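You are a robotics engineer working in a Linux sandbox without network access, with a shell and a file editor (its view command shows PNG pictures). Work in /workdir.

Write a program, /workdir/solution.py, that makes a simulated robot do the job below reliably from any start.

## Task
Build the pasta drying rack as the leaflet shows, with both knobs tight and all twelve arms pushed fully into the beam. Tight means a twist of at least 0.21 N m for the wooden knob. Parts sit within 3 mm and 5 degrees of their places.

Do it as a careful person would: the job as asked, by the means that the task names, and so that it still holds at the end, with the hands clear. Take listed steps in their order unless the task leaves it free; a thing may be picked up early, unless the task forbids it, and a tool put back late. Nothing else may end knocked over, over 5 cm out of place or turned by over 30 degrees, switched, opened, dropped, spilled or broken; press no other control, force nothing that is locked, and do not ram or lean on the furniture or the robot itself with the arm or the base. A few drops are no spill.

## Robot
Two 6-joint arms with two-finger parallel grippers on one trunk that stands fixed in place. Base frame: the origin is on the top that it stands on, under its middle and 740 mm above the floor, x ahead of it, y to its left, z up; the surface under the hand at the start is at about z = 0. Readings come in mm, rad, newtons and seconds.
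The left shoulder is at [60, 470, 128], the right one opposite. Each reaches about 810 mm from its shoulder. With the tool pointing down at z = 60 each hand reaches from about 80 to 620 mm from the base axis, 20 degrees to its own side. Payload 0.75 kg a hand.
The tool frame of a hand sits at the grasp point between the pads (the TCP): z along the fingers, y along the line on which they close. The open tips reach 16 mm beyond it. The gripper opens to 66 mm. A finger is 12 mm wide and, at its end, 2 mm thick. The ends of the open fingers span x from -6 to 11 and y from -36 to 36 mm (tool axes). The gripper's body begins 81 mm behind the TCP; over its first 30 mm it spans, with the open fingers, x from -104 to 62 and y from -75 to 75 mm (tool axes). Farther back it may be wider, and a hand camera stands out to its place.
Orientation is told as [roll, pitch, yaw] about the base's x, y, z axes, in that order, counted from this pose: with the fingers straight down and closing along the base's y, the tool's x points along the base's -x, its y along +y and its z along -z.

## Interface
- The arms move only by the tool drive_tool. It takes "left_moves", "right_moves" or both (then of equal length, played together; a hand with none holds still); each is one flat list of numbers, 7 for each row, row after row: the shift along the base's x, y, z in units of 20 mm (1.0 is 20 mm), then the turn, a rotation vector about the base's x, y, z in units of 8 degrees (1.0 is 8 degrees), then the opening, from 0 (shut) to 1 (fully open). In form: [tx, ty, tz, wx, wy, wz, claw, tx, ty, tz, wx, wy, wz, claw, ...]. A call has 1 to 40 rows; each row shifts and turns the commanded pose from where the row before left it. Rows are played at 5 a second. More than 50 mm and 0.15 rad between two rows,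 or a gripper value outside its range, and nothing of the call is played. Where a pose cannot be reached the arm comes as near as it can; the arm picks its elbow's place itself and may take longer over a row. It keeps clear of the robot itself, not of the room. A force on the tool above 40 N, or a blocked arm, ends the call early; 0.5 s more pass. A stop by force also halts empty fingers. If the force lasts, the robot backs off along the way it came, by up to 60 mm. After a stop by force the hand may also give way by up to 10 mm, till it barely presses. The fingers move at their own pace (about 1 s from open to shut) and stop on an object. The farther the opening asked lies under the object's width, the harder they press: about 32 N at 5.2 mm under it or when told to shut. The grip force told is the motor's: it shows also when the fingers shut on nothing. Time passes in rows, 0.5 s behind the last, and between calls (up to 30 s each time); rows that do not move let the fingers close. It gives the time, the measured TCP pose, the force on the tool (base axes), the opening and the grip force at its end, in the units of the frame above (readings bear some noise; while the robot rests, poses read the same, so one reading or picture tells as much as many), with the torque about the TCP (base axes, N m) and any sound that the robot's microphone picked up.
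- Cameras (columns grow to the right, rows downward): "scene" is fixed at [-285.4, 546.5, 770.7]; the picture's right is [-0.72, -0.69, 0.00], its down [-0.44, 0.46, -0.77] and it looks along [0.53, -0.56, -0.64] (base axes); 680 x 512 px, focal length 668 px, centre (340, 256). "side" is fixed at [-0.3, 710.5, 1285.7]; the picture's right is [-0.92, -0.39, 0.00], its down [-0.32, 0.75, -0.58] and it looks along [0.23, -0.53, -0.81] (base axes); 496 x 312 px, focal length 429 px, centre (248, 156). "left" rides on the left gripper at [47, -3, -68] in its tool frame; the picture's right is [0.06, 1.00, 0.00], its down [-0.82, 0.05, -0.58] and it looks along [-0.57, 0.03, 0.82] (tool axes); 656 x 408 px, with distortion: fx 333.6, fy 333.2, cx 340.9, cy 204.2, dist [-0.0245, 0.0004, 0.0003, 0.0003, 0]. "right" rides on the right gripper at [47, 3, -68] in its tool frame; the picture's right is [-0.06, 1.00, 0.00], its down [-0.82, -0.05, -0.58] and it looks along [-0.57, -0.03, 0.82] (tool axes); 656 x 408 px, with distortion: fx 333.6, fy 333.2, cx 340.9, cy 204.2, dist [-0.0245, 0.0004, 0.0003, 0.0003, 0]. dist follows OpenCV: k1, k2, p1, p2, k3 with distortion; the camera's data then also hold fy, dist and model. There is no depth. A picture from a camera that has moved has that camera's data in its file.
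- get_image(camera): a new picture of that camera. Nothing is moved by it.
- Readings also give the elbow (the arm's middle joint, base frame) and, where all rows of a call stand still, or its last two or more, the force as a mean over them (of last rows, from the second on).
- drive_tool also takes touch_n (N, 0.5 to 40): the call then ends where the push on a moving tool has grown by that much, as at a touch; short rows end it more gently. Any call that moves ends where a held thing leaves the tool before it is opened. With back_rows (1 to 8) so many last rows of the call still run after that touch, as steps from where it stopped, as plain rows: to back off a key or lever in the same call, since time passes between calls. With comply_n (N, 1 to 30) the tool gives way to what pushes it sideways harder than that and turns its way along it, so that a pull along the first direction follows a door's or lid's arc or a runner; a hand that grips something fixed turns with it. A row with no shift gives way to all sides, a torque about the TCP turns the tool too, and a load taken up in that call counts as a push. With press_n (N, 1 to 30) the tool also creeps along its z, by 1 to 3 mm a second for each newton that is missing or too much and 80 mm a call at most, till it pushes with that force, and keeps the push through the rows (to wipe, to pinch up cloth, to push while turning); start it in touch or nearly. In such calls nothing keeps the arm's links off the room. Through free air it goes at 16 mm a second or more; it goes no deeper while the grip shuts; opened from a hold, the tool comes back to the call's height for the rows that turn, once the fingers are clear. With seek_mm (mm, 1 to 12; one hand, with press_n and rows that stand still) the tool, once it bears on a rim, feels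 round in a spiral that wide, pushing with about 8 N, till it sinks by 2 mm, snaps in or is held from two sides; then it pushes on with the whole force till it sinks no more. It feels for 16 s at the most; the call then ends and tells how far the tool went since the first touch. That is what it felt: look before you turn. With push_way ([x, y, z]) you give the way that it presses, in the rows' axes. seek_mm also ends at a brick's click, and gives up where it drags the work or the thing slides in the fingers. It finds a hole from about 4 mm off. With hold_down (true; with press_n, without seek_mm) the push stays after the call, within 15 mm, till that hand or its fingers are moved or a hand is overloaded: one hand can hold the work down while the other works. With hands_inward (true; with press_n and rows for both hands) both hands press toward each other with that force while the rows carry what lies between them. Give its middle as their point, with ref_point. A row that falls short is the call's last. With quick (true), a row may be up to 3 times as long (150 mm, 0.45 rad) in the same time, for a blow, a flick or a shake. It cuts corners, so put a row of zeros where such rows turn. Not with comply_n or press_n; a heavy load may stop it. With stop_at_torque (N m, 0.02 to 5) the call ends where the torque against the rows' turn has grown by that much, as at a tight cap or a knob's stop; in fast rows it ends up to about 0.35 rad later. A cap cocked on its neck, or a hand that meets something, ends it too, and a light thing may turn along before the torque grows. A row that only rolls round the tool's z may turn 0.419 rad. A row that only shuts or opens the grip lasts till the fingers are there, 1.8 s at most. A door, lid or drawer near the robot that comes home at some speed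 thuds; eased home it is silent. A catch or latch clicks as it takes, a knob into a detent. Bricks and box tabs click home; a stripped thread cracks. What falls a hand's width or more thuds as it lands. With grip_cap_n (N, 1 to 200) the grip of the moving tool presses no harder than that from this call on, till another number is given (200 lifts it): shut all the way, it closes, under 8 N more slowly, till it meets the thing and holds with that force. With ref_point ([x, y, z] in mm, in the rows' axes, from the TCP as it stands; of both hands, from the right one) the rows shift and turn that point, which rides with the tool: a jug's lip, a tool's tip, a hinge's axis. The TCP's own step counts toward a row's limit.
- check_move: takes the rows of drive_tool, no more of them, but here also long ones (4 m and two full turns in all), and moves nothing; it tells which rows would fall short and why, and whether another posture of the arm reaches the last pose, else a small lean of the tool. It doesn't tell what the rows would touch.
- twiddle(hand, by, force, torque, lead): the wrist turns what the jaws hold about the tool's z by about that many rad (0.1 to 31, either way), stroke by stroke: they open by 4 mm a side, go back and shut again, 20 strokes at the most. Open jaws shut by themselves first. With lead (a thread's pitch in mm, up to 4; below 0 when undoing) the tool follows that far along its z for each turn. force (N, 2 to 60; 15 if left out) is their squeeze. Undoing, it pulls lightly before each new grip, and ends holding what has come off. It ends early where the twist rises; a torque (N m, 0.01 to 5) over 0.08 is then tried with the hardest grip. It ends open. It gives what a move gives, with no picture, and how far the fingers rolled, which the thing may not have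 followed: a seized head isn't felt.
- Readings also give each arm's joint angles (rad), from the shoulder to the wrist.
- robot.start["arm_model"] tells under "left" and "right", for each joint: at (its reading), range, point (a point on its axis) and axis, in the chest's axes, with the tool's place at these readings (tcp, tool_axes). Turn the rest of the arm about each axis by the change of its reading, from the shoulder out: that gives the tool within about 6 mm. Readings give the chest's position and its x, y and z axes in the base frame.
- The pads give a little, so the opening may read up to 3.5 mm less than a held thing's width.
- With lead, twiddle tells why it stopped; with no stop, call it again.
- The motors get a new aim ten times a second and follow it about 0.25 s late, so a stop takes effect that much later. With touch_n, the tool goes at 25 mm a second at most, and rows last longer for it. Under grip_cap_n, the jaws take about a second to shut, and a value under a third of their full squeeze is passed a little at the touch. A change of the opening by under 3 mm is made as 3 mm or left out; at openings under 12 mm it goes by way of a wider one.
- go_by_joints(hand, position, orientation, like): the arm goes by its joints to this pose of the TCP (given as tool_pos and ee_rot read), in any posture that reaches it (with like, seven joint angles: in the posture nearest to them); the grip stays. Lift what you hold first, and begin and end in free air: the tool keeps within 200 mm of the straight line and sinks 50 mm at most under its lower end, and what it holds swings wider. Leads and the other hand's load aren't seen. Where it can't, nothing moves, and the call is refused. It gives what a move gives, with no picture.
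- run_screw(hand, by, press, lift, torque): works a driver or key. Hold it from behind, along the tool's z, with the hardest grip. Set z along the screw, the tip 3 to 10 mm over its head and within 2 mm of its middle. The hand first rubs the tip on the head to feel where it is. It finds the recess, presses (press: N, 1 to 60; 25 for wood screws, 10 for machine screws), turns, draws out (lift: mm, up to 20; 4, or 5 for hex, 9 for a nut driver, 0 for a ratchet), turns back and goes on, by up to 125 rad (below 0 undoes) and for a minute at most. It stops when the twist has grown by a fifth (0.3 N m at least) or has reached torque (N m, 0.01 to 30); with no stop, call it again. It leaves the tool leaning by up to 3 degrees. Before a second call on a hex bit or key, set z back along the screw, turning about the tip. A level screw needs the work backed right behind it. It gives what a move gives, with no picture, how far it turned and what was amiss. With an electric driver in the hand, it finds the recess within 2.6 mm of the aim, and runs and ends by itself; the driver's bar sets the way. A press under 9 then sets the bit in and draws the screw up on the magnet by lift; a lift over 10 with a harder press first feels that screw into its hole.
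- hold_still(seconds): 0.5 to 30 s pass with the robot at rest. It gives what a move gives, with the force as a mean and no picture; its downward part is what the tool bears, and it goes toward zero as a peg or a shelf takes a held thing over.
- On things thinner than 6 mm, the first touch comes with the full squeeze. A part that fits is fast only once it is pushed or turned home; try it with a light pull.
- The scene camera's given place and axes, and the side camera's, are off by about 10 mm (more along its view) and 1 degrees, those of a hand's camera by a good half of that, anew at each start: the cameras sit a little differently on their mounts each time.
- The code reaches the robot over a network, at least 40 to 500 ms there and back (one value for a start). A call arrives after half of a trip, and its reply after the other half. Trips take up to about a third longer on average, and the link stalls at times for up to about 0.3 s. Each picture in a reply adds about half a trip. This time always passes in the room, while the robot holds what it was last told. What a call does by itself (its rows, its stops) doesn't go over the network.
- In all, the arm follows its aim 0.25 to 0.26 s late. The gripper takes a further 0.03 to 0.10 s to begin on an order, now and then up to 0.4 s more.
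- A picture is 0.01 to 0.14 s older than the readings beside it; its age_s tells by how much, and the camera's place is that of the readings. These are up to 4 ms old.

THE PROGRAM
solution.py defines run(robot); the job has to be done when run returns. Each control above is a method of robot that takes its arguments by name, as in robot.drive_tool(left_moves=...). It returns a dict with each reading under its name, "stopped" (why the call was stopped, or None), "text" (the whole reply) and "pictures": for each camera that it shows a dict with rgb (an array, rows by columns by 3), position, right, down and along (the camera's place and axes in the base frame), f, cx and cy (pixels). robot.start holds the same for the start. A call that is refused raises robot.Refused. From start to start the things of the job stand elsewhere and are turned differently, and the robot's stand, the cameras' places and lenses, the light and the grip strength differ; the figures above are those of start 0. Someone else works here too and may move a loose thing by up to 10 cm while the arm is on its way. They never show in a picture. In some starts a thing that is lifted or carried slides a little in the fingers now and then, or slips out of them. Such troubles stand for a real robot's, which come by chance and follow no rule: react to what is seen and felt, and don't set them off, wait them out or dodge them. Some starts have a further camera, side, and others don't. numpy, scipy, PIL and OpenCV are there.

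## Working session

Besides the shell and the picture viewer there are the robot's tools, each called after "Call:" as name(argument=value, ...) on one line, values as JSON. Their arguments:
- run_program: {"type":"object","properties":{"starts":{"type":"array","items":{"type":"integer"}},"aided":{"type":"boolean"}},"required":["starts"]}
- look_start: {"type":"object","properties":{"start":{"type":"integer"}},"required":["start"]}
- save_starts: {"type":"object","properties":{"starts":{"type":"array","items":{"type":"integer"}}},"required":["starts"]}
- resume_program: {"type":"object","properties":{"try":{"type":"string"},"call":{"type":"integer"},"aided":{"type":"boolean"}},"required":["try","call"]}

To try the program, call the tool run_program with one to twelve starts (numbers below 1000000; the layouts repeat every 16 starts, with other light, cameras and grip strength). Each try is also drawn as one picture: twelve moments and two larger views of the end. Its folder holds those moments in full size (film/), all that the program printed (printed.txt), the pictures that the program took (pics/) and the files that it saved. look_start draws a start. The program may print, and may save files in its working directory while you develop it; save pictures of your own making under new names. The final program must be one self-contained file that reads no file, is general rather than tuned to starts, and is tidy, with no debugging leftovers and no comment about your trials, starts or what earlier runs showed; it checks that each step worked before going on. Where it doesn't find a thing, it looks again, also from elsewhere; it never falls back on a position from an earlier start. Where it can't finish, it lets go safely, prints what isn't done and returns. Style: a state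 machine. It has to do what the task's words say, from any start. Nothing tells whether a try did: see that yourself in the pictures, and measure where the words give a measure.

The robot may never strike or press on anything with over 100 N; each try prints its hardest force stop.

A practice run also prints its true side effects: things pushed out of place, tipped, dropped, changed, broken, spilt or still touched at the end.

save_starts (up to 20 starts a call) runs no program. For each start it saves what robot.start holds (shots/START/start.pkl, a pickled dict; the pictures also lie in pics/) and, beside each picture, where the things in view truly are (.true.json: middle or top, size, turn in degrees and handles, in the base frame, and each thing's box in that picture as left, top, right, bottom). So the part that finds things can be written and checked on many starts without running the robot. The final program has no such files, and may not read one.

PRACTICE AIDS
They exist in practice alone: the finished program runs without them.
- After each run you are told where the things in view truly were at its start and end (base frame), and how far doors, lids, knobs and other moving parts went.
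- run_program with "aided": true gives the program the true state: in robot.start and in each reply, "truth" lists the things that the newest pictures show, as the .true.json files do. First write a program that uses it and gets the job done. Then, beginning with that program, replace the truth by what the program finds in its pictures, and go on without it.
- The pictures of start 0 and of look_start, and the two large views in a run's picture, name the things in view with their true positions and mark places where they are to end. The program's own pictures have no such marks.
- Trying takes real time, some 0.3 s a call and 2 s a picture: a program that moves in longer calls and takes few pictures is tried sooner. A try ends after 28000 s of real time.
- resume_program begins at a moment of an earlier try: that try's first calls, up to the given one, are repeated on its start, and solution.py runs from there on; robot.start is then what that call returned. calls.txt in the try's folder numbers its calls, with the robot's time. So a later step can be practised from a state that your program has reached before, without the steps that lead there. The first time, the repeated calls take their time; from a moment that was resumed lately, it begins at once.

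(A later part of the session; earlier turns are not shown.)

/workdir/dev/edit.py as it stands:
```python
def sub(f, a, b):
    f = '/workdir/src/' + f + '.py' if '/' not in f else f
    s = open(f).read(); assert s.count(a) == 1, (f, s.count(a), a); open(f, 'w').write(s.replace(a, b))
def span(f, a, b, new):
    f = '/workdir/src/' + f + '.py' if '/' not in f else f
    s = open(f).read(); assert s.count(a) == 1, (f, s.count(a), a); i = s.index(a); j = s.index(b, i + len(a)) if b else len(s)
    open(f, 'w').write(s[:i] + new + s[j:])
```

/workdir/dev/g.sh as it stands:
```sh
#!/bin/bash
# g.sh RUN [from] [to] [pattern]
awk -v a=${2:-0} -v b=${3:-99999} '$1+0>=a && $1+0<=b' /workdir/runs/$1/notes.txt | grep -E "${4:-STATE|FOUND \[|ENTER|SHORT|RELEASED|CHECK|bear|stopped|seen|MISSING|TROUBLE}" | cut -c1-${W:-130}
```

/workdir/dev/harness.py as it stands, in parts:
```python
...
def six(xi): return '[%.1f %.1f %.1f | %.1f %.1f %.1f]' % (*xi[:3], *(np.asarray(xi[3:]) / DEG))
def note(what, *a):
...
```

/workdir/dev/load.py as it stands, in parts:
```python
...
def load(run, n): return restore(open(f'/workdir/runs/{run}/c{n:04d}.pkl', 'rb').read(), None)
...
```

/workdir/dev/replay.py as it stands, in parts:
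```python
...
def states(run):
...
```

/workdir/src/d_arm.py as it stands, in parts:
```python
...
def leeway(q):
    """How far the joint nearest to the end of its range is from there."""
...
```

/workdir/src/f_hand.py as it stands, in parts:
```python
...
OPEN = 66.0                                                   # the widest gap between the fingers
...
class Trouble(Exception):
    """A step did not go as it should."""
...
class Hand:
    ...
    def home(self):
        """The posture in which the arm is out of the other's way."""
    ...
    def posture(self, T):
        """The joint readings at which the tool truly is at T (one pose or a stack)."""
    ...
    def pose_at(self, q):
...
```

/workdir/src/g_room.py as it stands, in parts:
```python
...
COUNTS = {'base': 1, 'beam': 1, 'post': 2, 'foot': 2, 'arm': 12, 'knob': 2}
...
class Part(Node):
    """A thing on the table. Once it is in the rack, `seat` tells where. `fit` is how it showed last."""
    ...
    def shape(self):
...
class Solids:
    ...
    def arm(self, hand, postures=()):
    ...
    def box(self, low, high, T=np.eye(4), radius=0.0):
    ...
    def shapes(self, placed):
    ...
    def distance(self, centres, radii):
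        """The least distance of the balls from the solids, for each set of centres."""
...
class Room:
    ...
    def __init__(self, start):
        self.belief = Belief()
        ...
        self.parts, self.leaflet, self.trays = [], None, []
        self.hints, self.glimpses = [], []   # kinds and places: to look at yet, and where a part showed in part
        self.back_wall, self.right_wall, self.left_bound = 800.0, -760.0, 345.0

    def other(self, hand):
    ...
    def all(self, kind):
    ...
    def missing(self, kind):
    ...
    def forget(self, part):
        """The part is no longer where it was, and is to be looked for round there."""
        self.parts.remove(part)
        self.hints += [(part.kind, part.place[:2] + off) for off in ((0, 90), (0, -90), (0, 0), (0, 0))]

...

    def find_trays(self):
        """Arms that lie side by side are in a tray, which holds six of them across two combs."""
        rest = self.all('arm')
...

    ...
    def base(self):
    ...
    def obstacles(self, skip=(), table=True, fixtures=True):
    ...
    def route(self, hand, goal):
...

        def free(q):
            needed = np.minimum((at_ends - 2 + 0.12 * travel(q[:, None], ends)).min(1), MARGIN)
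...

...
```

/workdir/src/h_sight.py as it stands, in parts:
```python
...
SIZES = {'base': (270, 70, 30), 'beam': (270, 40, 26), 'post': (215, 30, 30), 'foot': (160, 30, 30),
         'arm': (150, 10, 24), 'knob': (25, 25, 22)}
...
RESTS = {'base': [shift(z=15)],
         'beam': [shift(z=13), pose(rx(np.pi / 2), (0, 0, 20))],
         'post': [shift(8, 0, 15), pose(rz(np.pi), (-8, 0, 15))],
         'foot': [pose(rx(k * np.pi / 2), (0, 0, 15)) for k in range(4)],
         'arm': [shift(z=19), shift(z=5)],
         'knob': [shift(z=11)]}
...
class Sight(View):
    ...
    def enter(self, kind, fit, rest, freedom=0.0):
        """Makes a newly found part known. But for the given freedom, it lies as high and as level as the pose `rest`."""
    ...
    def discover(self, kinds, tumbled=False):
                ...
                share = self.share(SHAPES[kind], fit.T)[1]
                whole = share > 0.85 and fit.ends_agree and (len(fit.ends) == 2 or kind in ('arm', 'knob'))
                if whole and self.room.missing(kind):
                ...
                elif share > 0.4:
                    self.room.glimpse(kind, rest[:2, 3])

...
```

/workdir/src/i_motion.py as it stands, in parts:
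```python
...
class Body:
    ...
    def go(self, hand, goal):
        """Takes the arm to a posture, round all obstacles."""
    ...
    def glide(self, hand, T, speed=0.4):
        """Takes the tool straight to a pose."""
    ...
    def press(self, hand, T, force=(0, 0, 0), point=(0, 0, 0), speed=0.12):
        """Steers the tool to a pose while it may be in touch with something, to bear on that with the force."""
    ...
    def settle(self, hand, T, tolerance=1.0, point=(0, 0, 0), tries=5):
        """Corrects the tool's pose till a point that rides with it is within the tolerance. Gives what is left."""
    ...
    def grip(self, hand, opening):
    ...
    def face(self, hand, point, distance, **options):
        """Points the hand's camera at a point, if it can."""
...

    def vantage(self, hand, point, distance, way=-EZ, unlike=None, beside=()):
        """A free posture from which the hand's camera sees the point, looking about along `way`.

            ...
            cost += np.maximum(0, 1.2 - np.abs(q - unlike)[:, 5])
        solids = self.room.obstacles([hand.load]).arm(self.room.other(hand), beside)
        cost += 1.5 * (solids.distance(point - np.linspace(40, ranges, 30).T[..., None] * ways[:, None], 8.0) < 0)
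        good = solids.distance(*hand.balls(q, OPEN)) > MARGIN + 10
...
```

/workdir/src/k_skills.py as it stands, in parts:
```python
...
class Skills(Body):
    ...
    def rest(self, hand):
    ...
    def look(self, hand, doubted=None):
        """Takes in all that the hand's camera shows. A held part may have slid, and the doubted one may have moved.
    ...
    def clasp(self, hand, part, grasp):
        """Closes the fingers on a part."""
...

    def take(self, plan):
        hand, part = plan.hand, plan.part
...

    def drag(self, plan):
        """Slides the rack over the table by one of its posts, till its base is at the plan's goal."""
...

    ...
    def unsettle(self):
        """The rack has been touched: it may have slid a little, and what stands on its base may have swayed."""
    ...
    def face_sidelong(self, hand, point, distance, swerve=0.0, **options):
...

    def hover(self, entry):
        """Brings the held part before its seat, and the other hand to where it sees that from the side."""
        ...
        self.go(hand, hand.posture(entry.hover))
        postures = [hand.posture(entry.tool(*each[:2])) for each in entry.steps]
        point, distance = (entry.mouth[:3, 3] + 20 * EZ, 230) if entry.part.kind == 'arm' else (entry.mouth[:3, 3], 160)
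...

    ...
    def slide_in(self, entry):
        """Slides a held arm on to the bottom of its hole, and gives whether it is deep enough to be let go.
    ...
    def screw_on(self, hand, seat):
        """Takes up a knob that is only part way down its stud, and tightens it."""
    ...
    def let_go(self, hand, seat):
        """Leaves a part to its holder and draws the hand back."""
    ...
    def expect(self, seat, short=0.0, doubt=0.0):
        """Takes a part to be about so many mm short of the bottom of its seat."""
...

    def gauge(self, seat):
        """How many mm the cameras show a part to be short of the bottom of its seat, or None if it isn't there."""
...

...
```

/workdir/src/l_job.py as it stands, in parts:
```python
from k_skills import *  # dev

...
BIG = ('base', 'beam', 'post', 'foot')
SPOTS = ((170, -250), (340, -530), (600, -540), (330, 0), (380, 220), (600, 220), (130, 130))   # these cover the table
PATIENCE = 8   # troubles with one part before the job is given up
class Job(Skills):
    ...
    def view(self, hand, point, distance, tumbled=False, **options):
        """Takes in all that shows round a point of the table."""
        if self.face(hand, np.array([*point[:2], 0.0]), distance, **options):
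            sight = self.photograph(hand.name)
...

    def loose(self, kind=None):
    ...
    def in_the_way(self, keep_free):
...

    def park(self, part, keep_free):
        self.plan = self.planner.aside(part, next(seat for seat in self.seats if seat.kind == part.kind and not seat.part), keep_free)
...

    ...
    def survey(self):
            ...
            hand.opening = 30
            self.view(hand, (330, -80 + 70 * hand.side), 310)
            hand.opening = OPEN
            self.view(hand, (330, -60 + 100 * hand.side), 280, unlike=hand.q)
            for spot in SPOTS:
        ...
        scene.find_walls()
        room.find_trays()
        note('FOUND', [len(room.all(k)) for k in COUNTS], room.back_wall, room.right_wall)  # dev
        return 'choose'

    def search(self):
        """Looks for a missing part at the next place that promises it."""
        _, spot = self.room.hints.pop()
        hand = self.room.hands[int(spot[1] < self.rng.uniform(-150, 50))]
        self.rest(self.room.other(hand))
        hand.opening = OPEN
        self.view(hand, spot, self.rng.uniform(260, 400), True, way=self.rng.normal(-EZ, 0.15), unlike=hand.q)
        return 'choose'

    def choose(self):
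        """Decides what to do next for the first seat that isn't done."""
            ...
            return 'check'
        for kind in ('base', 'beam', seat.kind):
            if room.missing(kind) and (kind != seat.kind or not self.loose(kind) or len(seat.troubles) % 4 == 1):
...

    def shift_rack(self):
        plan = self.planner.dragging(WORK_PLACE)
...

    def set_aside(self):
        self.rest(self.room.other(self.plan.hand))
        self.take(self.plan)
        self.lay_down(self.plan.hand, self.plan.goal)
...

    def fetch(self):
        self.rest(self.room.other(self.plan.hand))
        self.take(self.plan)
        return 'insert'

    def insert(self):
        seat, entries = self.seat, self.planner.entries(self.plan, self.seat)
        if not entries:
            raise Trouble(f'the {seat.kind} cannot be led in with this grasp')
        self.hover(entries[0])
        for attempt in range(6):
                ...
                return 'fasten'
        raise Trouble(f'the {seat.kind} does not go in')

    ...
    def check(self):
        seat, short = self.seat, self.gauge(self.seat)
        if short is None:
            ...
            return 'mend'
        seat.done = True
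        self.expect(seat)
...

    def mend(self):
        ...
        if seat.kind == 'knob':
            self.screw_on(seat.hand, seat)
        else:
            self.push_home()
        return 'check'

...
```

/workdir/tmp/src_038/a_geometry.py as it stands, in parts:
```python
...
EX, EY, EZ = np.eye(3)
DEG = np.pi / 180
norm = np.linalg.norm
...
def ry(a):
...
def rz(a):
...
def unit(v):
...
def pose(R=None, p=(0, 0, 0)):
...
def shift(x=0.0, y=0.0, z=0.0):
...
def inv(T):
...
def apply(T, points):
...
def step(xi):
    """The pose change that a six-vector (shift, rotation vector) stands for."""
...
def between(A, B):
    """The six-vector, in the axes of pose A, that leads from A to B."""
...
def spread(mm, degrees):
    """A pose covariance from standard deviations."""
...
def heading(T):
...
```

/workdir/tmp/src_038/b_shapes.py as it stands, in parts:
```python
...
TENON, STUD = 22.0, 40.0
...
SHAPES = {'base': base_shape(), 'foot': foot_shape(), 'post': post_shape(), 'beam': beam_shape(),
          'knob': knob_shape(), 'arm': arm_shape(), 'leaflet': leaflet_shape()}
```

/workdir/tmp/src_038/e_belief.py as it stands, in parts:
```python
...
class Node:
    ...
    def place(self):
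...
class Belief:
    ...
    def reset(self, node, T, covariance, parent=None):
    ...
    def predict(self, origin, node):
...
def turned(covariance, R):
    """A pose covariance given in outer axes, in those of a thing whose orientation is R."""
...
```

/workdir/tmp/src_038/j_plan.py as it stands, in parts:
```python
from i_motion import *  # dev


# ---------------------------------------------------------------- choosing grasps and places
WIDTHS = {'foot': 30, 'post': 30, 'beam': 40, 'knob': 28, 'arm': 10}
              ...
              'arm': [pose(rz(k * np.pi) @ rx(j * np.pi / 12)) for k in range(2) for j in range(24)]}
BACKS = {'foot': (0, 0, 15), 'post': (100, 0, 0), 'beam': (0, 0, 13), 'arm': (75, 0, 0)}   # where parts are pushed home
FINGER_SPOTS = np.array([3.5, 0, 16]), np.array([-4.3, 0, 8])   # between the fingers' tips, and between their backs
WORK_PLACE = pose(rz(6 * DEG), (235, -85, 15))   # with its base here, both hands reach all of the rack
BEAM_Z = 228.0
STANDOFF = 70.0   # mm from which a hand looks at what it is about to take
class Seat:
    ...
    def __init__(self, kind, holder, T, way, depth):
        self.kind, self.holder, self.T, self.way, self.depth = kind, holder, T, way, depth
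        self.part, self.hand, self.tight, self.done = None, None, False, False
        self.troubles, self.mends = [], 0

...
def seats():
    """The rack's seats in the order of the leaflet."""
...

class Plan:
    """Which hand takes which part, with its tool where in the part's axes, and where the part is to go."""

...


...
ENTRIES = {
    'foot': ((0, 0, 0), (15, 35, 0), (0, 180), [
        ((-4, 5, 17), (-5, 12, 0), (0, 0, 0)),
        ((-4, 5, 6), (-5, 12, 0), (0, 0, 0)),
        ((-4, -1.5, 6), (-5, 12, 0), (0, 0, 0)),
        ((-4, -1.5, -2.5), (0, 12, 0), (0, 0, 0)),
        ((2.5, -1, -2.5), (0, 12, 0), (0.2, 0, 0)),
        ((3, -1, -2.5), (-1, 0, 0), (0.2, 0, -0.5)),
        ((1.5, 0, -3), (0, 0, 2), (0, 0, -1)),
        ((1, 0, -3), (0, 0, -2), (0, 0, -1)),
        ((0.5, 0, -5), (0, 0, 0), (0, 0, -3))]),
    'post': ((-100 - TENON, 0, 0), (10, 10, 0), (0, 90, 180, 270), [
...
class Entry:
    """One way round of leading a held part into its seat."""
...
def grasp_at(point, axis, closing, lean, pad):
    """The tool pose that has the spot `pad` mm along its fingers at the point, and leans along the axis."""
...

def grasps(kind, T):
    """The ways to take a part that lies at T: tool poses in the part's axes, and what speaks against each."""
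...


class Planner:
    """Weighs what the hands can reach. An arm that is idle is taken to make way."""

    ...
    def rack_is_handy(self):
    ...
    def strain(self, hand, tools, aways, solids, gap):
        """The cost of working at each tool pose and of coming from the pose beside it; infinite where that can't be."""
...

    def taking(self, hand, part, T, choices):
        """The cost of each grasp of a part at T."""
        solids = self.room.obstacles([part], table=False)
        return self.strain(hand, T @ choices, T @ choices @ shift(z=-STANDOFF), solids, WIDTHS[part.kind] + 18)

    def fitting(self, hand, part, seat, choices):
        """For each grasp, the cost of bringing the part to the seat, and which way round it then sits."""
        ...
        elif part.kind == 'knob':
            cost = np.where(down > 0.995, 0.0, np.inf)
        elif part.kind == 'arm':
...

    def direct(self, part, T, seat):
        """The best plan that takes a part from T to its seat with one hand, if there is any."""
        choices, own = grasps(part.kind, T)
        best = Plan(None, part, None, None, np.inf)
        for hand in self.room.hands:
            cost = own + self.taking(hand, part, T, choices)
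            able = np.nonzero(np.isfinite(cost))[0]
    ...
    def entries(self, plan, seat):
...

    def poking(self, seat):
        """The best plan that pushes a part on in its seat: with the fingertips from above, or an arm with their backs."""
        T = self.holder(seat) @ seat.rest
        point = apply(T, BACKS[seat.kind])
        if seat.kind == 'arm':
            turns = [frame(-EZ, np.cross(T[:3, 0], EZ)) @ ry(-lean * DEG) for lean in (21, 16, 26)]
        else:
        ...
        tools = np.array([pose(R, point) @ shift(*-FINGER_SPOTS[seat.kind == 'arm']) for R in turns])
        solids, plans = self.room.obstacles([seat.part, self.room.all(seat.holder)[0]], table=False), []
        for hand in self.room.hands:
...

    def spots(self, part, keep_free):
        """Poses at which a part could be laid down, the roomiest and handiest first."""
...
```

```bash
cd /workdir && W=150 dev/g.sh 038_start21 0 22 "candidate.*(post|foot|beam)" | cut -c1-140 | head -30; ls runs/038_start21/v00[0-2]* | xargs -n1 basename | tr '\n' ' '; cat dev/mont.py
```

```text
0   candidate scene beam [ 92. -67.  13.] s0.74 fill 1.00  share 0.57 
0   candidate scene post [ 307. -316.   15.] s1.00 fill 0.86 warm 0.97 spill 0.00 lighter 0.03 share 0.95 FOUND
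0   candidate scene post [313. -71.  15.] s0.90 fill 0.70  share 0.71 
0   candidate scene foot [ 288. -377.   15.] s0.96 fill 1.00 warm 1.00 spill 0.00 lighter -0.52 share 0.91 FOUND
0   candidate scene foot [141. -62.  15.] s1.00 fill 1.00 warm 0.97 spill 0.00 lighter -0.39 share 0.84 FOUND
0   candidate scene foot [460. 111.  15.] s0.73 fill 0.44  share 0.95 
0   candidate scene foot [294. 105.  15.] s0.90 fill 1.00 warm 1.00 spill 0.00 lighter -0.58 share 0.43 FOUND
2   candidate right post [392. -69.  15.] s0.87 fill 1.00 warm 0.95 spill 0.00 lighter 0.42 share 0.67 FOUND
4   candidate right beam [105. -60.  13.] s0.71 fill 1.00  share 0.41 
4   candidate right post [341. -67.  15.] s0.98 fill 1.00 warm 0.97 spill 0.00 lighter 0.51 share 0.57 FOUND
4   candidate right foot [160. -60.  15.] s0.99 fill 0.97 warm 0.92 spill 0.00 lighter -0.16 share 0.60 FOUND
13   candidate left beam [389.  84.  13.] s0.96 fill 1.00 warm 1.00 spill 0.00 lighter -0.15 share 0.57 FOUND
13   candidate left post [351. -68.  15.] s0.99 fill 1.00 warm 0.98 spill 0.00 lighter 0.42 share 0.57 FOUND
13   candidate left foot [425.  72.  15.] s0.79 fill 1.00  share 0.92 
15   candidate left beam [381.  85.  13.] s0.97 fill 1.00 warm 0.99 spill 0.00 lighter 0.09 share 0.80 FOUND
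15   candidate left post [385. -71.  15.] s0.80 fill 0.83  share 0.82 
15   candidate left foot [429.  80.  15.] s0.80 fill 1.00 warm 1.00 spill 0.47 lighter 0.01 share 1.00 
15   candidate left foot [331.  89.  15.] s0.80 fill 1.00 warm 0.98 spill 0.50 lighter 0.05 share 0.93 
17   candidate left beam [372.  88.  13.] s0.94 fill 1.00 warm 1.00 spill 0.00 lighter -0.11 share 0.95 FOUND
17   candidate left post [358. -71.  15.] s0.95 fill 1.00 warm 0.98 spill 0.04 lighter 0.13 share 0.74 FOUND
17   candidate left foot [145. -42.  15.] s0.97 fill 1.00 warm 1.00 spill 0.00 lighter -0.93 share 0.53 FOUND
21   candidate left post [336. -69.  15.] s0.91 fill 1.00 warm 1.00 spill 0.00 lighter 0.37 share 0.62 FOUND
21   candidate left foot [150. -57.  15.] s1.00 fill 1.00 warm 1.00 spill 0.00 lighter -0.39 share 0.81 FOUND
v0000_right.jpg v0000_scene.jpg v0002_right.jpg v0004_right.jpg v0006_right.jpg v0008_right.jpg v0010_right.jpg v0011_left.jpg v0013_left.jpg v0015_left.jpg v0017_left.jpg v0019_left.jpg v0021_left.jpg v0024_right.jpg v0027_left.jpg import sys,glob
from PIL import Image, ImageDraw
def mont(files,out,cols=3,scale=1.0,rot=False):
    ims=[Image.open(f).convert('RGB') if isinstance(f,str) else Image.fromarray(f) for f in files]
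    if rot: ims=[i.rotate(180) for i in ims]
    ims=[i.resize((int(i.width*scale),int(i.height*scale)),Image.LANCZOS) for i in ims]
    w=max(i.width for i in ims);h=max(i.height for i in ims)
    W=Image.new('RGB',(w*min(cols,len(ims)),h*((len(ims)+cols-1)//cols)))
    for k,i in enumerate(ims):
        if isinstance(files[k],str): ImageDraw.Draw(i).text((3,3),files[k].split('/')[-1],fill=(255,255,0))
        W.paste(i,((k%cols)*w,(k//cols)*h))
    W.save(out)
if __name__=='__main__':
    mont(sys.argv[4:],sys.argv[1],int(sys.argv[2]),abs(float(sys.argv[3])),float(sys.argv[3])<0)
```

```bash
cd /workdir && python3 dev/mont.py tmp/m.png 2 0.62 runs/038_start21/v0000_scene.jpg runs/038_start21/v0017_left.jpg runs/038_start21/v0015_left.jpg runs/038_start21/v0021_left.jpg
```

```text
(no output)
```

View /workdir/tmp/m.png

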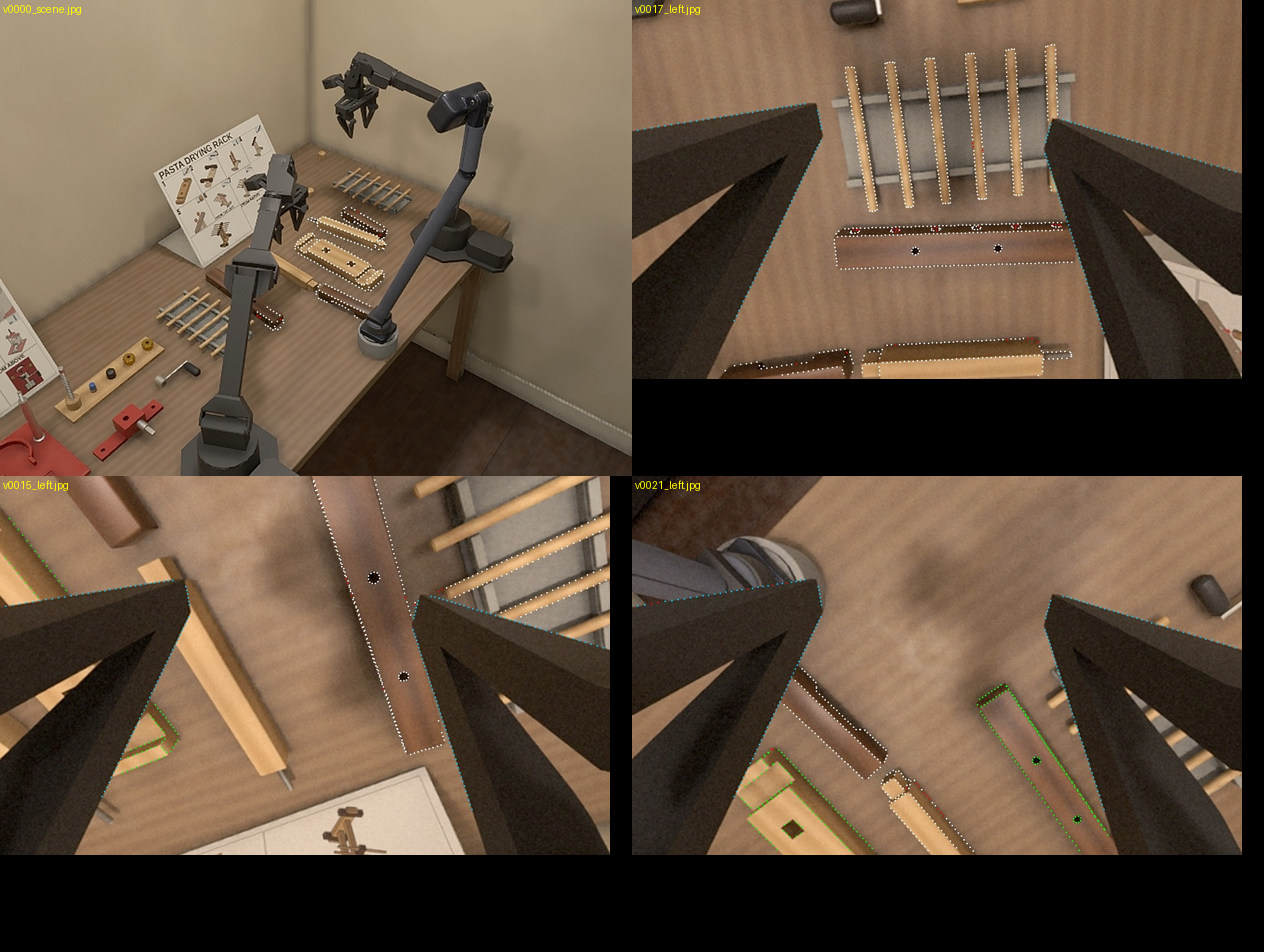

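```bash
cd /workdir/dev && cat > /tmp/e4.py <<'EOF'
from edit import *
sub('h_sight', "(len(fit.ends) == 2 or kind in ('arm', 'knob'))", "(kind != 'foot' or len(fit.ends) == 2)   # not half a beam")
sub('h_sight', "self.room.glimpse(kind, rest[:2, 3])", "self.room.glimpse(kind, apply(rest, np.outer([-0.5, 0.5], SIZES[kind][0] * EX)))")
sub('g_room', "# kinds and places: to look at yet, and where a part showed in part", "# kinds and points: to look at yet, and where a part showed in part")
span('g_room', "        self.hints += [(part.kind,", "    def find_trays", '''        self.hints += [(part.kind, part.place * [[1, 1, 0]] + off * EY) for off in (90, -90, 0, 0)]

    def glimpse(self, kind, ends):
        if sum(norm((ends - before).mean(0)) < 40 for _, before in self.glimpses) < 3:
            self.glimpses.append((kind, ends))
            self.hints.append((kind, ends))

''')
sub('i_motion', "unlike=None, beside=()):", "unlike=None, beside=(), marks=()):")
sub('i_motion', "sees the point, looking about along `way`.", "sees the point and the marks, looking about along `way`.")
sub('i_motion', '''        solids = self.room.obstacles([hand.load]).arm(self.room.other(hand), beside)
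''', '''        cameras = hand.pose_at(q) @ hand.camera.T
        for mark in marks:
            x, y, z = np.einsum('nij,ni->jn', cameras[:, :3, :3], mark - cameras[:, :3, 3])
            cost += 0.8 * ((np.abs(y) > 0.54 * z) | (np.abs(x) > 0.28 * z) & (y > -0.28 * z))   # cut off, or behind a finger
        solids = self.room.obstacles([hand.load]).arm(self.room.other(hand), beside)
''')
sub('l_job', "SPOTS = ((170, -250), (340, -530), (600, -540), (330, 0), (380, 220), (600, 220), (130, 130))   # these cover the table",
 "SPOTS = ((170, -250, 0), (340, -530, 0), (600, -540, 0), (330, 0, 0), (380, 220, 0), (600, 220, 0), (130, 130, 0))")
sub('l_job', '''        """Takes in all that shows round a point of the table."""
        if self.face(hand, np.array([*point[:2], 0.0]), distance, **options):''', '''        """Takes in all that shows round a point of the table. Between them, the SPOTS cover all of it."""
        if self.face(hand, np.array(point, float), distance, **options):''')
sub('l_job', "(330, -80 + 70 * hand.side)", "(330, -80 + 70 * hand.side, 0)")
sub('l_job', "(330, -60 + 100 * hand.side)", "(330, -60 + 100 * hand.side, 0)")
sub('l_job', '''        _, spot = self.room.hints.pop()
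        hand = self.room.hands[int(spot[1] < self.rng.uniform(-150, 50))]''', '''        _, marks = self.room.hints.pop()
        spot = np.mean(marks, 0)
        hand = self.room.hands[int(spot[1] < self.rng.uniform(-150, 50))]''')
sub('l_job', "way=self.rng.normal(-EZ, 0.15), unlike=hand.q)", "way=self.rng.normal(-EZ, 0.15), unlike=hand.q, marks=marks)")

# planner
sub('j_plan', "self.part, self.hand, self.tight, self.done = None, None, False, False", "self.part, self.hand, self.grasp, self.tight, self.done = None, None, None, False, False")
sub('j_plan', ''''beam': (0, 0, 13), 'arm': (75, 0, 0)}   # where parts are pushed home
FINGER_SPOTS = np.array([3.5, 0, 16]), np.array([-4.3, 0, 8])   # between the fingers' tips, and between their backs
''', ''''beam': (0, 0, 13)}   # where parts are pushed home
FINGERTIPS = np.array([3.5, 0, 16])
''')
sub('j_plan', '''class Plan:''', '''def rack_at(T):
    """The shapes and poses of the rack's large parts, with its base at T."""
    return [(SHAPES['base'], T)] + [(SHAPES[seat.kind], T @ seat.T) for seat in seats() if seat.holder == 'base']


class Plan:''')
sub('j_plan', '''        ((-4, -1.5, -2.5), (0, 12, 0), (0, 0, 0)),
        ((2.5, -1, -2.5), (0, 12, 0), (0.2, 0, 0)),
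        ((3, -1, -2.5), (-1, 0, 0), (0.2, 0, -0.5)),
        ((1.5, 0, -3), (0, 0, 2), (0, 0, -1)),
        ((1, 0, -3), (0, 0, -2), (0, 0, -1)),
''', '''        ((-4, -1.5, -3.5), (0, 12, 0), (0, 0, 0)),
        ((2.5, -1, -3.5), (0, 12, 0), (0.2, 0, 0)),
        ((3, -1, -3.5), (-1, 0, 0), (0.2, 0, -0.5)),
        ((1.5, 0, -3.5), (0, 0, 2), (0, 0, -1)),
        ((1, 0, -3.5), (0, 0, -2), (0, 0, -1)),
''')
span('j_plan', "def grasps(kind, T):", "class Planner:", '''def grasps(kind, T, offsets=(0,)):
    """The ways to take a part that lies at T: tool poses in the part's axes, and what speaks against each.

    The offsets tell how far from the best place along the part it may be held."""
    axis, centre, out = T[:3, 0], T[:3, 3], []
    if kind == 'knob':
        for turn in np.arange(12) * np.pi / 6:
            axis, closing = (rz(turn) @ T[:3, :2]).T
            out += [(grasp_at(centre + EZ, axis, closing, lean, 10) @ shift(3), abs(lean) / 30) for lean in (0, -25, 25, -45, 45)]
    elif kind == 'arm':
        for tip, off in product((axis, -axis), {*offsets, -12, -24}):
            closing, point = unit(np.cross(EZ, tip)), np.maximum(centre + (20 + off) * tip, (-np.inf, -np.inf, 5))
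            out += [(grasp_at(point, tip, closing, lean, 9 if point[2] > 13 else 13), abs(lean - 35) / 30 + abs(off) / 15)
                    for lean in (20, 28, 35)]
    else:
        closing = min(T[:3, 1], T[:3, 2], key=lambda v: abs(v[2]))
        point, pad = {'foot': (centre + 10 * EZ, 12), 'post': (centre, 8), 'beam': (centre, 9)}[kind]
        out += [(grasp_at(point + off * axis, axis, side * closing, lean, pad), (lean / 40) ** 2 + abs(off) / 20)
                for side, lean, off in product((1, -1), range(-50, 51, 10), offsets)]
    return inv(T) @ np.array([tool for tool, _ in out]), np.array([cost for _, cost in out])


''')
sub('j_plan', "from i_motion import *  # dev\n", "from i_motion import *  # dev\nfrom itertools import product\n")
sub('j_plan', '''    def taking(self, hand, part, T, choices):
        """The cost of each grasp of a part at T."""
        solids = self.room.obstacles([part], table=False)
        return self.strain(hand, T @ choices, T @ choices @ shift(z=-STANDOFF), solids, WIDTHS[part.kind] + 18)
''', '''    def taking(self, hand, part, tools, to_come=()):
        """The cost of taking a part with the tool at each of these poses, once the shapes to come are there too."""
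        solids, stack = self.room.obstacles([part], table=False).shapes(to_come), tools.reshape(-1, 4, 4)
        return self.strain(hand, stack, stack @ shift(z=-STANDOFF), solids, WIDTHS[part.kind] + 18).reshape(tools.shape[:-2])
''')
sub('j_plan', "cost = np.where(down > 0.995, 0.0, np.inf)", "cost = np.where(down > 0.995, (hand.posture(tools)[:, 5] + 3) / 3, np.inf)   # a long first stroke catches the thread")
sub('j_plan', '''    def direct(self, part, T, seat):
        """The best plan that takes a part from T to its seat with one hand, if there is any."""
        choices, own = grasps(part.kind, T)''', '''    def direct(self, part, seat):
        """The best plan that takes a part to its seat with one hand, if there is any."""
        choices, own = grasps(part.kind, part.world)''')
sub('j_plan', "cost = own + self.taking(hand, part, T, choices)", "cost = own + self.taking(hand, part, part.world @ choices)")
span('j_plan', "    def poking(self, seat):", "        solids, plans = self.room.obstacles([seat.part,", '''    def poking(self, seat):
        """The best plan that pushes a part down in its seat with the fingertips."""
        T = self.holder(seat) @ seat.T
        tools = np.array([pose(rz(heading(self.room.base.world) + k * np.pi / 2) @ ry(np.pi + lean * DEG), apply(T, BACKS[seat.kind]))
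                          @ shift(*-FINGERTIPS) for lean in (0, 15, -15, 30, -30) for k in range(4)])
''')
span('j_plan', "    def spots(self, part, keep_free):", None, '''    def course(self, kind):
        """The poses that the rack's base has from now till parts of this kind are fitted."""
        T = self.room.base.world
        if kind in ('foot', 'post') or self.rack_is_handy():
            return [T]
        return [T @ step(t * between(T, WORK_PLACE)) for t in np.linspace(0, 1, 5)]

    def spots(self, part):
        """Poses at which a part could be laid down, and how cramped or remote each is."""
        T, solids = RESTS['arm'][1] if part.kind == 'arm' else part.world, self.room.obstacles([part], table=False)
        for where in self.course(part.kind):
            solids.shapes(rack_at(where))
        for where, low, high in self.room.trays:
            solids.box((-45, low, -19), (45, high, 0), where)
        grid = np.mgrid[60:500:20, -440:300:20, 0:360:360 if part.kind == 'knob' else 30].reshape(3, -1).T
        spots = np.array([pose(rz(turn * DEG - heading(T)) @ T[:3, :3], (x, y, T[2, 3])) for x, y, turn in grid])
        balls = part.shape.balls()
        centres = balls[:, :3] @ np.swapaxes(spots[:, :3, :3], 1, 2) + spots[:, None, :3, 3]
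        room = np.minimum(solids.distance(centres, balls[:, 3]), centres[..., 0].min(1) - 10)
        cost = 30 / np.maximum(room, 1) + norm(grid[:, :2] - (220, -60), axis=1) / 600
        return spots[room > 14], cost[room > 14]

    def aside(self, part, seat):
        """The best plan that lays a part down out of the rack's way, from where it can be brought to the seat."""
        spots, cramp = self.spots(part)
        if not len(spots):
            raise Trouble(f'there is no room for the {part.kind}')
        pick = np.argsort(cramp + np.random.default_rng(0).uniform(0, 1, len(spots)))[:400]
        spots, cramp, onward = spots[pick], cramp[pick], np.inf
        choices, own = grasps(part.kind, spots[0])
        for hand in self.room.hands:
            cost = own + self.fitting(hand, part, seat, choices)[0]
            able = np.argsort(cost)[:12]
            both = cost[able] + self.taking(hand, part, spots[:, None] @ choices[able], rack_at(self.course(part.kind)[-1]))
            onward = np.minimum(onward, both.min(1))
        choices, own = grasps(part.kind, part.world, (0, -25, 25, -50, 50))
        best = Plan(None, part, None, None, np.inf)
        for hand in self.room.hands:
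            cost = own + self.taking(hand, part, part.world @ choices)
            able = np.argsort(cost)[:12]
            total = cost[able] + self.taking(hand, part, spots[:, None] @ choices[able]) + (cramp + onward)[:, None]
            where, how = np.unravel_index(total.argmin(), total.shape)
            if total.min() < best.cost:
                best = Plan(hand, part, choices[able[how]], spots[where], total.min())
        return best
''')

# skills
span('k_skills', "    def take(self, plan):", "    def drag(", '''    def hold(self, plan):
        """Closes the fingers on a part, which then rides with them."""
        hand, part = plan.hand, plan.part
        self.clasp(hand, part, plan.grasp)
        off = between(plan.grasp, inv(part.world) @ hand.tool.world) * [1, 0, 1, 0, 1, 0]
        T, hand.origin = inv(plan.grasp @ step(off)), part.world
        self.belief.reset(part, T, turned(spread((1, 0.3, 1), (0.5, 1, 0.5)), T[:3, :3]), hand.tool)
        hand.load = part

    def take(self, plan):
        self.rest(self.room.other(plan.hand))
        self.hold(plan)
        self.glide(plan.hand, shift(z=60) @ plan.hand.tool.world)

''')
span('k_skills', "    def hover(self, entry):", "        postures = [", '''    def call_helper(self, entry):
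        """Brings the other hand to where it sees a seat from the side."""
        hand, helper = entry.hand, self.room.other(entry.hand)
''')
span('k_skills', "    def gauge(self, seat):", None, '''    def readings(self, seat):
        """By how many mm a part is short of its seat or askew in it, from each of a few views that show it."""
        part, holder, way = seat.part, self.room.all(seat.holder)[0], seat.T[:3, :3].T @ seat.way
        for turn, swerve in enumerate((0, 0.5, -0.5, 0.2)):
            self.expect(seat, turn // 2 * 0.4 * seat.depth, 4)
            if seat.kind == 'arm':
                hand = seat.hand
                self.rest(self.room.other(hand))
                hand.opening = OPEN
                self.face(hand, apply(part.world, 20 * EX), 190, way=ry(swerve) @ -EZ, marks=apply(part.world, [85 * EX, -75 * EX]))
            else:
                hand = seat.hand if turn % 2 else self.room.other(seat.hand)
                if turn:
                    self.rest(self.room.other(hand))
                self.face_sidelong(hand, (part.world @ seat.face)[:3, 3] + 15 * EZ, 160, swerve)
            self.unsettle()
            seen = self.look(hand, holder).get(part)
            off = between(seat.rest @ seat.face, part.T @ seat.face)
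            doubt = np.sqrt(way @ self.belief.predict(holder, part)[1][:3, :3] @ way)
            note('CHECK', part.kind, seen, six(off), 'short %.1f +- %.1f' % (-off[:3] @ way, doubt), seen and part.fit.ends)  # dev
            if seen:
                sure = doubt < 1.2 and (seat.kind != 'arm' or part.fit.ends_agree)
                yield max(-off[:3] @ way, 40 * norm(np.cross(way, off[3:]))) if sure else seat.depth

    def poke(self, plan, seat):
        """Pushes a part down to the bottom of its seat."""
        hand, holder, clear = plan.hand, self.room.all(seat.holder)[0], 22 + STUD * (seat.kind == 'post')

        def tool(above):
            return shift(z=above) @ holder.world @ seat.T @ plan.grasp

        self.go(hand, hand.posture(tool(clear + 20)))
        self.look(hand, holder)
        self.grip(hand, 14)
        self.settle(hand, tool(clear), 1.5, tries=3)
        self.press(hand, tool(0), -12 * EZ, FINGERTIPS, 0.08)
        self.press(hand, tool(22), speed=0.2)
        self.glide(hand, tool(clear + 20))

    def slide_on(self, hand, seat):
        """Takes hold of an arm that is only part way in its hole, and slides it home."""
        plan = Plan(hand, seat.part, seat.grasp, seat.T, 0)
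        self.hold(plan)
        entry = Entry(self.room, plan, seat, *ENTRIES['arm'][2])
        self.call_helper(entry)
        entry.untouched = entry.mouth
        self.slide_in(entry)
        self.let_go(hand, seat)
''')

# job
span('l_job', "    def park(self, part, keep_free):", "    def free(", '''    def park(self, part):
        self.plan = self.planner.aside(part, next(seat for seat in self.seats if seat.kind == part.kind and not seat.part))
        if self.plan.hand is None:
            self.room.forget(part)
            raise Trouble(f'no hand can take the {part.kind}')
        return 'set_aside'

''')
span('l_job', "        for kind in ('base', 'beam', seat.kind):", "    def shift_rack(", '''        for kind in ('base', seat.kind):
            if room.missing(kind) and not self.loose(kind):
                room.hints += [(kind, [spot]) for spot in SPOTS]
                raise Trouble(f'a part is nowhere to be seen: {kind}')
        if seat.kind == 'foot':
            for part in self.in_the_way([(SHAPES['foot'], room.base.world @ seat.T)]):
                return self.park(part)
        if seat.kind == 'beam' and not self.planner.rack_is_handy():
            for part in self.in_the_way(each for T in self.planner.course('beam') for each in rack_at(T)):
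                return self.park(part)
            return 'shift_rack'
        self.plan = min((self.planner.direct(part, seat) for part in self.loose(seat.kind)), key=lambda plan: plan.cost)
        if self.plan.hand is None:
            return self.park(self.rng.choice(self.loose(seat.kind)))
        return 'fetch'

''')
sub('l_job', '''        room.find_trays()
''', '''        room.find_trays()
        room.hints[:0] = [(kind, [spot]) for kind in COUNTS for spot in SPOTS]
''')
sub('l_job', '''    def set_aside(self):
        self.rest(self.room.other(self.plan.hand))
''', '''    def set_aside(self):
''')
sub('l_job', '''    def fetch(self):
        self.rest(self.room.other(self.plan.hand))
''', '''    def fetch(self):
''')
span('l_job', "        self.hover(entries[0])", "        raise Trouble(f'the {seat.kind} does not go in')", '''        self.go(plan.hand, plan.hand.posture(entries[0].hover))
        self.call_helper(entries[0])
        for attempt in range(4):
            self.entry = entries[attempt // 2 % len(entries)]
            self.entry.eyes = entries[0].eyes
            if self.enter(self.entry):
                seat.part, seat.hand, seat.grasp = plan.part, plan.hand, inv(seat.T) @ plan.goal @ plan.grasp
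                seat.mends, plan.part.seat = 0, seat
                return 'fasten'
''')
sub('l_job', "seat, entries = self.seat, self.planner.entries(self.plan, self.seat)", "seat, plan = self.seat, self.plan\n        entries = self.planner.entries(plan, seat)")
span('l_job', "        seat, short = self.seat, self.gauge(self.seat)", "        seat.done = True", '''        seat, error, limit = self.seat, None, min(2.0 + 0.3 * self.seat.mends, 2.9)
        for error in self.readings(seat):
            if error < limit:
                break
        if error is None:
            self.room.forget(seat.part)
            seat.part, seat.tight = None, False
            raise Trouble(f'the {seat.kind} is not in its seat')
        if error > limit or (seat.kind == 'knob' and not seat.tight):
            return 'mend'
''')
sub('l_job', '''            self.screw_on(seat.hand, seat)
        else:''', '''            self.screw_on(seat.hand, seat)
        elif seat.kind == 'arm':
            self.slide_on(seat.hand, seat)
        else:''')
EOF
PYTHONPATH=. python3 /tmp/e4.py && cat > up.py <<'EOF'
from replay import *
def upgrade(job):
    room = job.room
    if room.trays and isinstance(room.trays[0], np.ndarray):
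        poses, room.trays, parts = room.trays, [], room.parts
        room.parts = [Part('arm', T, None) for T in poses]; room.find_trays(); room.parts = parts
    room.hints = []; room.glimpses = []
    return job
EOF
cat > t33.py <<'EOF'
from up import *
import time
for run in sys.argv[1:]:
    st = states(run); out = []; slow = 0
    for k, (n, state, kind, seat) in enumerate(st):
        if k and st[k - 1][1] == 'choose' and state in ('fetch', 'set_aside', 'shift_rack', 'recover'):
            if state == 'recover' and k > 2 and st[k - 2][1] == 'recover': continue
            job = upgrade(load(run, n)); t = time.time()
            try: new = job.choose()
            except Trouble as x: new = str(x)
            slow = max(slow, time.time() - t)
            p = job.plan
            if new != state or new == 'set_aside':
                out.append(f'  {n} {kind}{seat} {state}->{new}' + (' %s %s %s->%s %.0f off %.0f cost %.1f' % (p.part.kind, p.hand.name, p.part.place[:2].round(), p.goal[:2, 3].round(), heading(p.goal) / DEG, p.grasp[0, 3], p.cost) if new == 'set_aside' else ''))
    print(run, 'slowest %.1f' % slow); print(*out, sep='\n')
EOF
(python3 t33.py 038_start{16,17,18,19,20,21} > /tmp/a.txt 2>&1 & python3 t33.py 038_start{22,23,24,25,26,27} > /tmp/b.txt 2>&1; wait; cat /tmp/a.txt /tmp/b.txt | grep . | cut -c1-160)
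```

```text
038_start16 slowest 5.2
  26 foot0 set_aside->set_aside post right [ 287. -228.]->[120. 120.] 90 off 2 cost 3.0
  81 foot1 set_aside->set_aside post right [269. -41.]->[120. -80.] 90 off 3 cost 2.3
  234 beam4 set_aside->set_aside beam left [333. 121.]->[440. -40.] 90 off 6 cost 3.6
  318 knob5 set_aside->set_aside knob right [ 133. -323.]->[ 280. -280.] -0 off -4 cost 2.9
038_start17 slowest 5.3
  26 foot0 set_aside->set_aside post left [324.  23.]->[ 80. 180.] 90 off -3 cost 2.8
  42 foot0 set_aside->set_aside post right [ 300. -180.]->[ 140. -200.] -60 off 3 cost 2.5
  238 beam4 set_aside->set_aside beam left [378. 126.]->[440. -40.] -90 off -6 cost 3.1
  411 knob6 set_aside->set_aside knob right [ 106. -292.]->[ 320. -300.] 0 off -2 cost 2.9
  775 arm12 recover->no hand can take the arm
038_start18 slowest 4.7
  35 foot0 set_aside->set_aside post right [358. -61.]->[180.  20.] 150 off -3 cost 2.3
  87 foot1 set_aside->set_aside post right [ 269. -264.]->[ 120. -160.] -90 off -3 cost 2.4
  234 beam4 set_aside->set_aside beam left [384.  76.]->[440. -80.] -90 off -7 cost 3.3
  956 arm17 recover->a part is nowhere to be seen: arm
038_start19 slowest 4.8
  313 beam4 set_aside->set_aside beam left [336. 113.]->[440. -40.] -90 off -6 cost 2.9
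  466 knob6 fetch->set_aside knob right [ 177. -367.]->[ 320. -300.] -0 off -2 cost 3.0
  486 knob6 fetch->set_aside knob right [ 177. -367.]->[ 320. -300.] -0 off -2 cost 3.0
  492 knob6 fetch->set_aside knob right [ 177. -367.]->[ 320. -300.] -0 off -2 cost 3.0
  512 knob6 fetch->set_aside knob right [ 178. -366.]->[ 320. -300.] -0 off -2 cost 3.0
038_start20 slowest 4.8
  22 foot0 set_aside->set_aside post right [ 370. -234.]->[120. -80.] -90 off -3 cost 2.6
  206 beam4 set_aside->set_aside beam left [216.  88.]->[460. -40.] -90 off -7 cost 2.8
038_start21 slowest 4.5
  145 post3 set_aside->set_aside post right [360. -66.]->[240. -20.] 0 off -6 cost 3.1
  220 beam4 set_aside->set_aside beam left [374.  86.]->[460. -60.] -90 off -7 cost 3.2
  270 knob5 set_aside->set_aside knob right [ 641. -617.]->[ 240. -220.] -0 off -4 cost 3.1
  422 knob6 recover->a part is nowhere to be seen: knob
  1171 arm18 recover->a part is nowhere to be seen: arm
038_start22 slowest 4.9
  24 foot0 set_aside->set_aside post right [308. -22.]->[180. -60.] -150 off -3 cost 2.2
  77 foot1 set_aside->set_aside post right [ 311. -269.]->[240. -20.] -150 off 3 cost 2.4
038_start23 slowest 5.2
  26 foot0 set_aside->set_aside post right [ 330. -270.]->[240.  40.] 180 off 3 cost 2.5
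  81 foot1 set_aside->set_aside post right [371. -48.]->[ 160. -280.] -30 off -3 cost 2.4
  224 beam4 recover->no hand can take the beam
038_start24 slowest 4.2
  158 post3 recover->set_aside post right [ 315. -277.]->[ 440. -180.] -90 off 29 cost 4.0
038_start25 slowest 6.6
  26 foot0 set_aside->set_aside post right [ 330. -282.]->[ 140. -180.] 120 off 3 cost 2.7
  207 beam4 set_aside->set_aside beam right [148.  95.]->[ 340. -340.] -0 off 5 cost 2.2
  252 beam4 set_aside->set_aside beam left [159. 121.]->[460. -40.] 90 off 7 cost 3.0
  428 knob6 set_aside->set_aside knob right [ 658. -563.]->[ 260. -260.] 0 off 0 cost 2.8
  1044 arm17 recover->no hand can take the arm
  1100 arm18 fetch->no hand can take the arm
  1113 arm18 fetch->no hand can take the arm
  1127 arm18 fetch->set_aside arm right [ 293. -450.]->[ 420. -300.] -90 off -43 cost 4.8
038_start26 slowest 3.4
  26 foot0 recover->set_aside post left [375. -50.]->[200. 160.] 150 off -6 cost 2.9
038_start27 slowest 4.5
  35 foot0 set_aside->set_aside knob right [ 511. -258.]->[ 100. -260.] -0 off 0 cost 2.2
  84 foot1 set_aside->set_aside post right [389. -61.]->[ 140. -120.] -120 off -3 cost 2.7
  248 beam4 set_aside->set_aside beam left [373.  67.]->[440. -40.] -90 off -6 cost 3.1
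  536 knob6 recover->no hand can take the knob
```

```bash
cd /workdir/dev && cat > t34.py <<'EOF'
from up import *
job = upgrade(load('038_start27', 248)); print('old', job.plan.goal[:3, 3], heading(job.plan.goal) / DEG)
job.choose(); p = job.plan
print('lay', p.hand.posture(p.goal @ p.grasp), p.hand.posture(shift(z=55) @ p.goal @ p.grasp))
p.part.T = p.goal; d = job.planner.direct(p.part, job.seat)
print('take', d.hand.name, d.hand.posture(p.goal @ d.grasp), d.hand.posture(shift(z=60) @ p.goal @ d.grasp))
def why(job, part, offsets=(0, -25, 25, -50, 50)):
    room = job.room; choices, own = grasps(part.kind, part.world, offsets); solids = room.obstacles([part], table=False)
    print(part.kind, part.place.round(), round(heading(part.world) / DEG), 'leaflet', room.leaflet.place.round(), room.back_wall)
    for hand in room.hands:
        tools = part.world @ choices; q, a = hand.posture(tools), hand.posture(tools @ shift(z=-STANDOFF))
        lw = np.minimum(leeway(q), leeway(a)); k = np.argsort(-lw)[:3]
        c, r = hand.balls(q, WIDTHS[part.kind] + 18); d = solids.distance(c, r); da = solids.distance(*hand.balls(a, WIDTHS[part.kind] + 18))
        ok = lw > 0
        print(' ', hand.name, 'reach', ok.sum(), lw[k], 'best room', np.minimum(d, da - 4)[ok].max(initial=-99).round(1), 'able', np.isfinite(job.planner.taking(hand, part, tools)).sum())
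        if ok.any():
            j = np.nonzero(ok)[0][np.minimum(d, da - 4)[ok].argmax()]; each = solids.distance(c[j][:, None], r[:, None]); print('   ball', each.argmin(), c[j][each.argmin()].round(), d[j].round(), da[j].round())
job = upgrade(load('038_start23', 224)); why(job, job.loose('beam')[0])
for run, n in (('038_start17', 775), ('038_start25', 1044), ('038_start25', 1100)):
    job = upgrade(load(run, n)); print(len(job.loose('arm')), len(job.room.all('arm')), job.seats.index(job.seat)); why(job, job.loose('arm')[0])
EOF
python3 t34.py; W=170 ./g.sh 038_start27 270 274 "drive_tool|residual"
```

```text
old [100.   180.    13.16] 84.64914214723343
lay [-0.83  0.97  0.74 -0.3   1.2  -2.32] [-0.83  0.94  0.6  -0.28  1.35 -2.36]
take right [ 0.82  0.81  1.    0.12  1.18 -0.71] [ 0.82  0.77  0.88  0.12  1.34 -0.69]
beam [627. 205.  13.] 85 leaflet [ 545. -172.    0.] 759.8323086435289
  left reach 0 [-0.03 -0.04 -0.04] best room -99.0 able 0
  right reach 0 [-0.42 -0.42 -0.42] best room -99.0 able 0
6 11 12
arm [ 279. -508.   19.] 85 leaflet [ 511. -127.    0.] 712.6888405353343
  left reach 0 [-0.42 -0.42 -0.42] best room -99.0 able 0
  right reach 42 [0.51 0.48 0.48] best room 11.6 able 15
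   ball 32 [ 299. -510.   29.] 12.0 43.0
1 11 17
arm [ 284. -450.   14.] 21 leaflet [ 538. -178.    0.] 757.1263866626219
  left reach 0 [-0.42 -0.42 -0.42] best room -99.0 able 0
  right reach 16 [0.11 0.1  0.09] best room 16.5 able 1
   ball 31 [ 347. -446.   34.] 17.0 41.0
1 12 18
arm [ 284. -449.   14.] 21 leaflet [ 538. -178.    0.] 757.1263866626219
  left reach 0 [-0.42 -0.42 -0.42] best room -99.0 able 0
  right reach 16 [0.1  0.09 0.09] best room 16.7 able 1
   ball 31 [ 347. -446.   34.] 17.0 41.0
270 drive_tool {'right_moves': 5} t556.8 p[99.0, 184.4, 25.1] F[-0.1, -25.9, -0.3] M[0.24, 0.1, 0.02] gap58.1 
270   residual right [ 0.02 -0.02 -0.14  0.17  0.28 -0.39] [-0.76  1.   -1.    0.37 -1.    0.95] [ 1.52  1.    0.66 -0.03  1.11  0.13]
271 drive_tool {'right_moves': 1} t557.9 p[97.9, 185.5, 24.4] F[-1.6, -24.2, 0.3] M[0.06, -0.09, -0.02] gap58.1 
271   residual right [ 0.04 -0.18  0.33 -0.07  0.08 -0.19] [-0.82  1.   -1.    1.   -1.   -0.06] [ 1.52  1.01  0.65 -0.02  1.11  0.12]
272 drive_tool {'right_moves': 1} t559.4 p[98.1, 186.1, 24.0] F[-1.0, -13.9, 0.3] M[0.26, -0.1, 0.0] gap39.2 
273 drive_tool {'right_moves': 7} t561.7 p[97.7, 183.8, 80.0] F[-1.0, -22.1, -4.2] M[0.3, 0.06, -0.01] gap39.2 
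273   residual right [ 0.06 -0.01 -0.63 -0.2  -0.07  0.11] [-0.6   1.   -1.    1.    1.   -0.32] [ 1.52  1.02  0.43 -0.01  1.33  0.11]
274 drive_tool {'right_moves': 13} t563.3 p[107.3, 176.1, 93.1] F[-2.4, -27.6, -7.4] M[0.24, -0.12, 0.0] gap39.2 stops so far: 1, the hardest at 40 N / stopped in row 4 (
```

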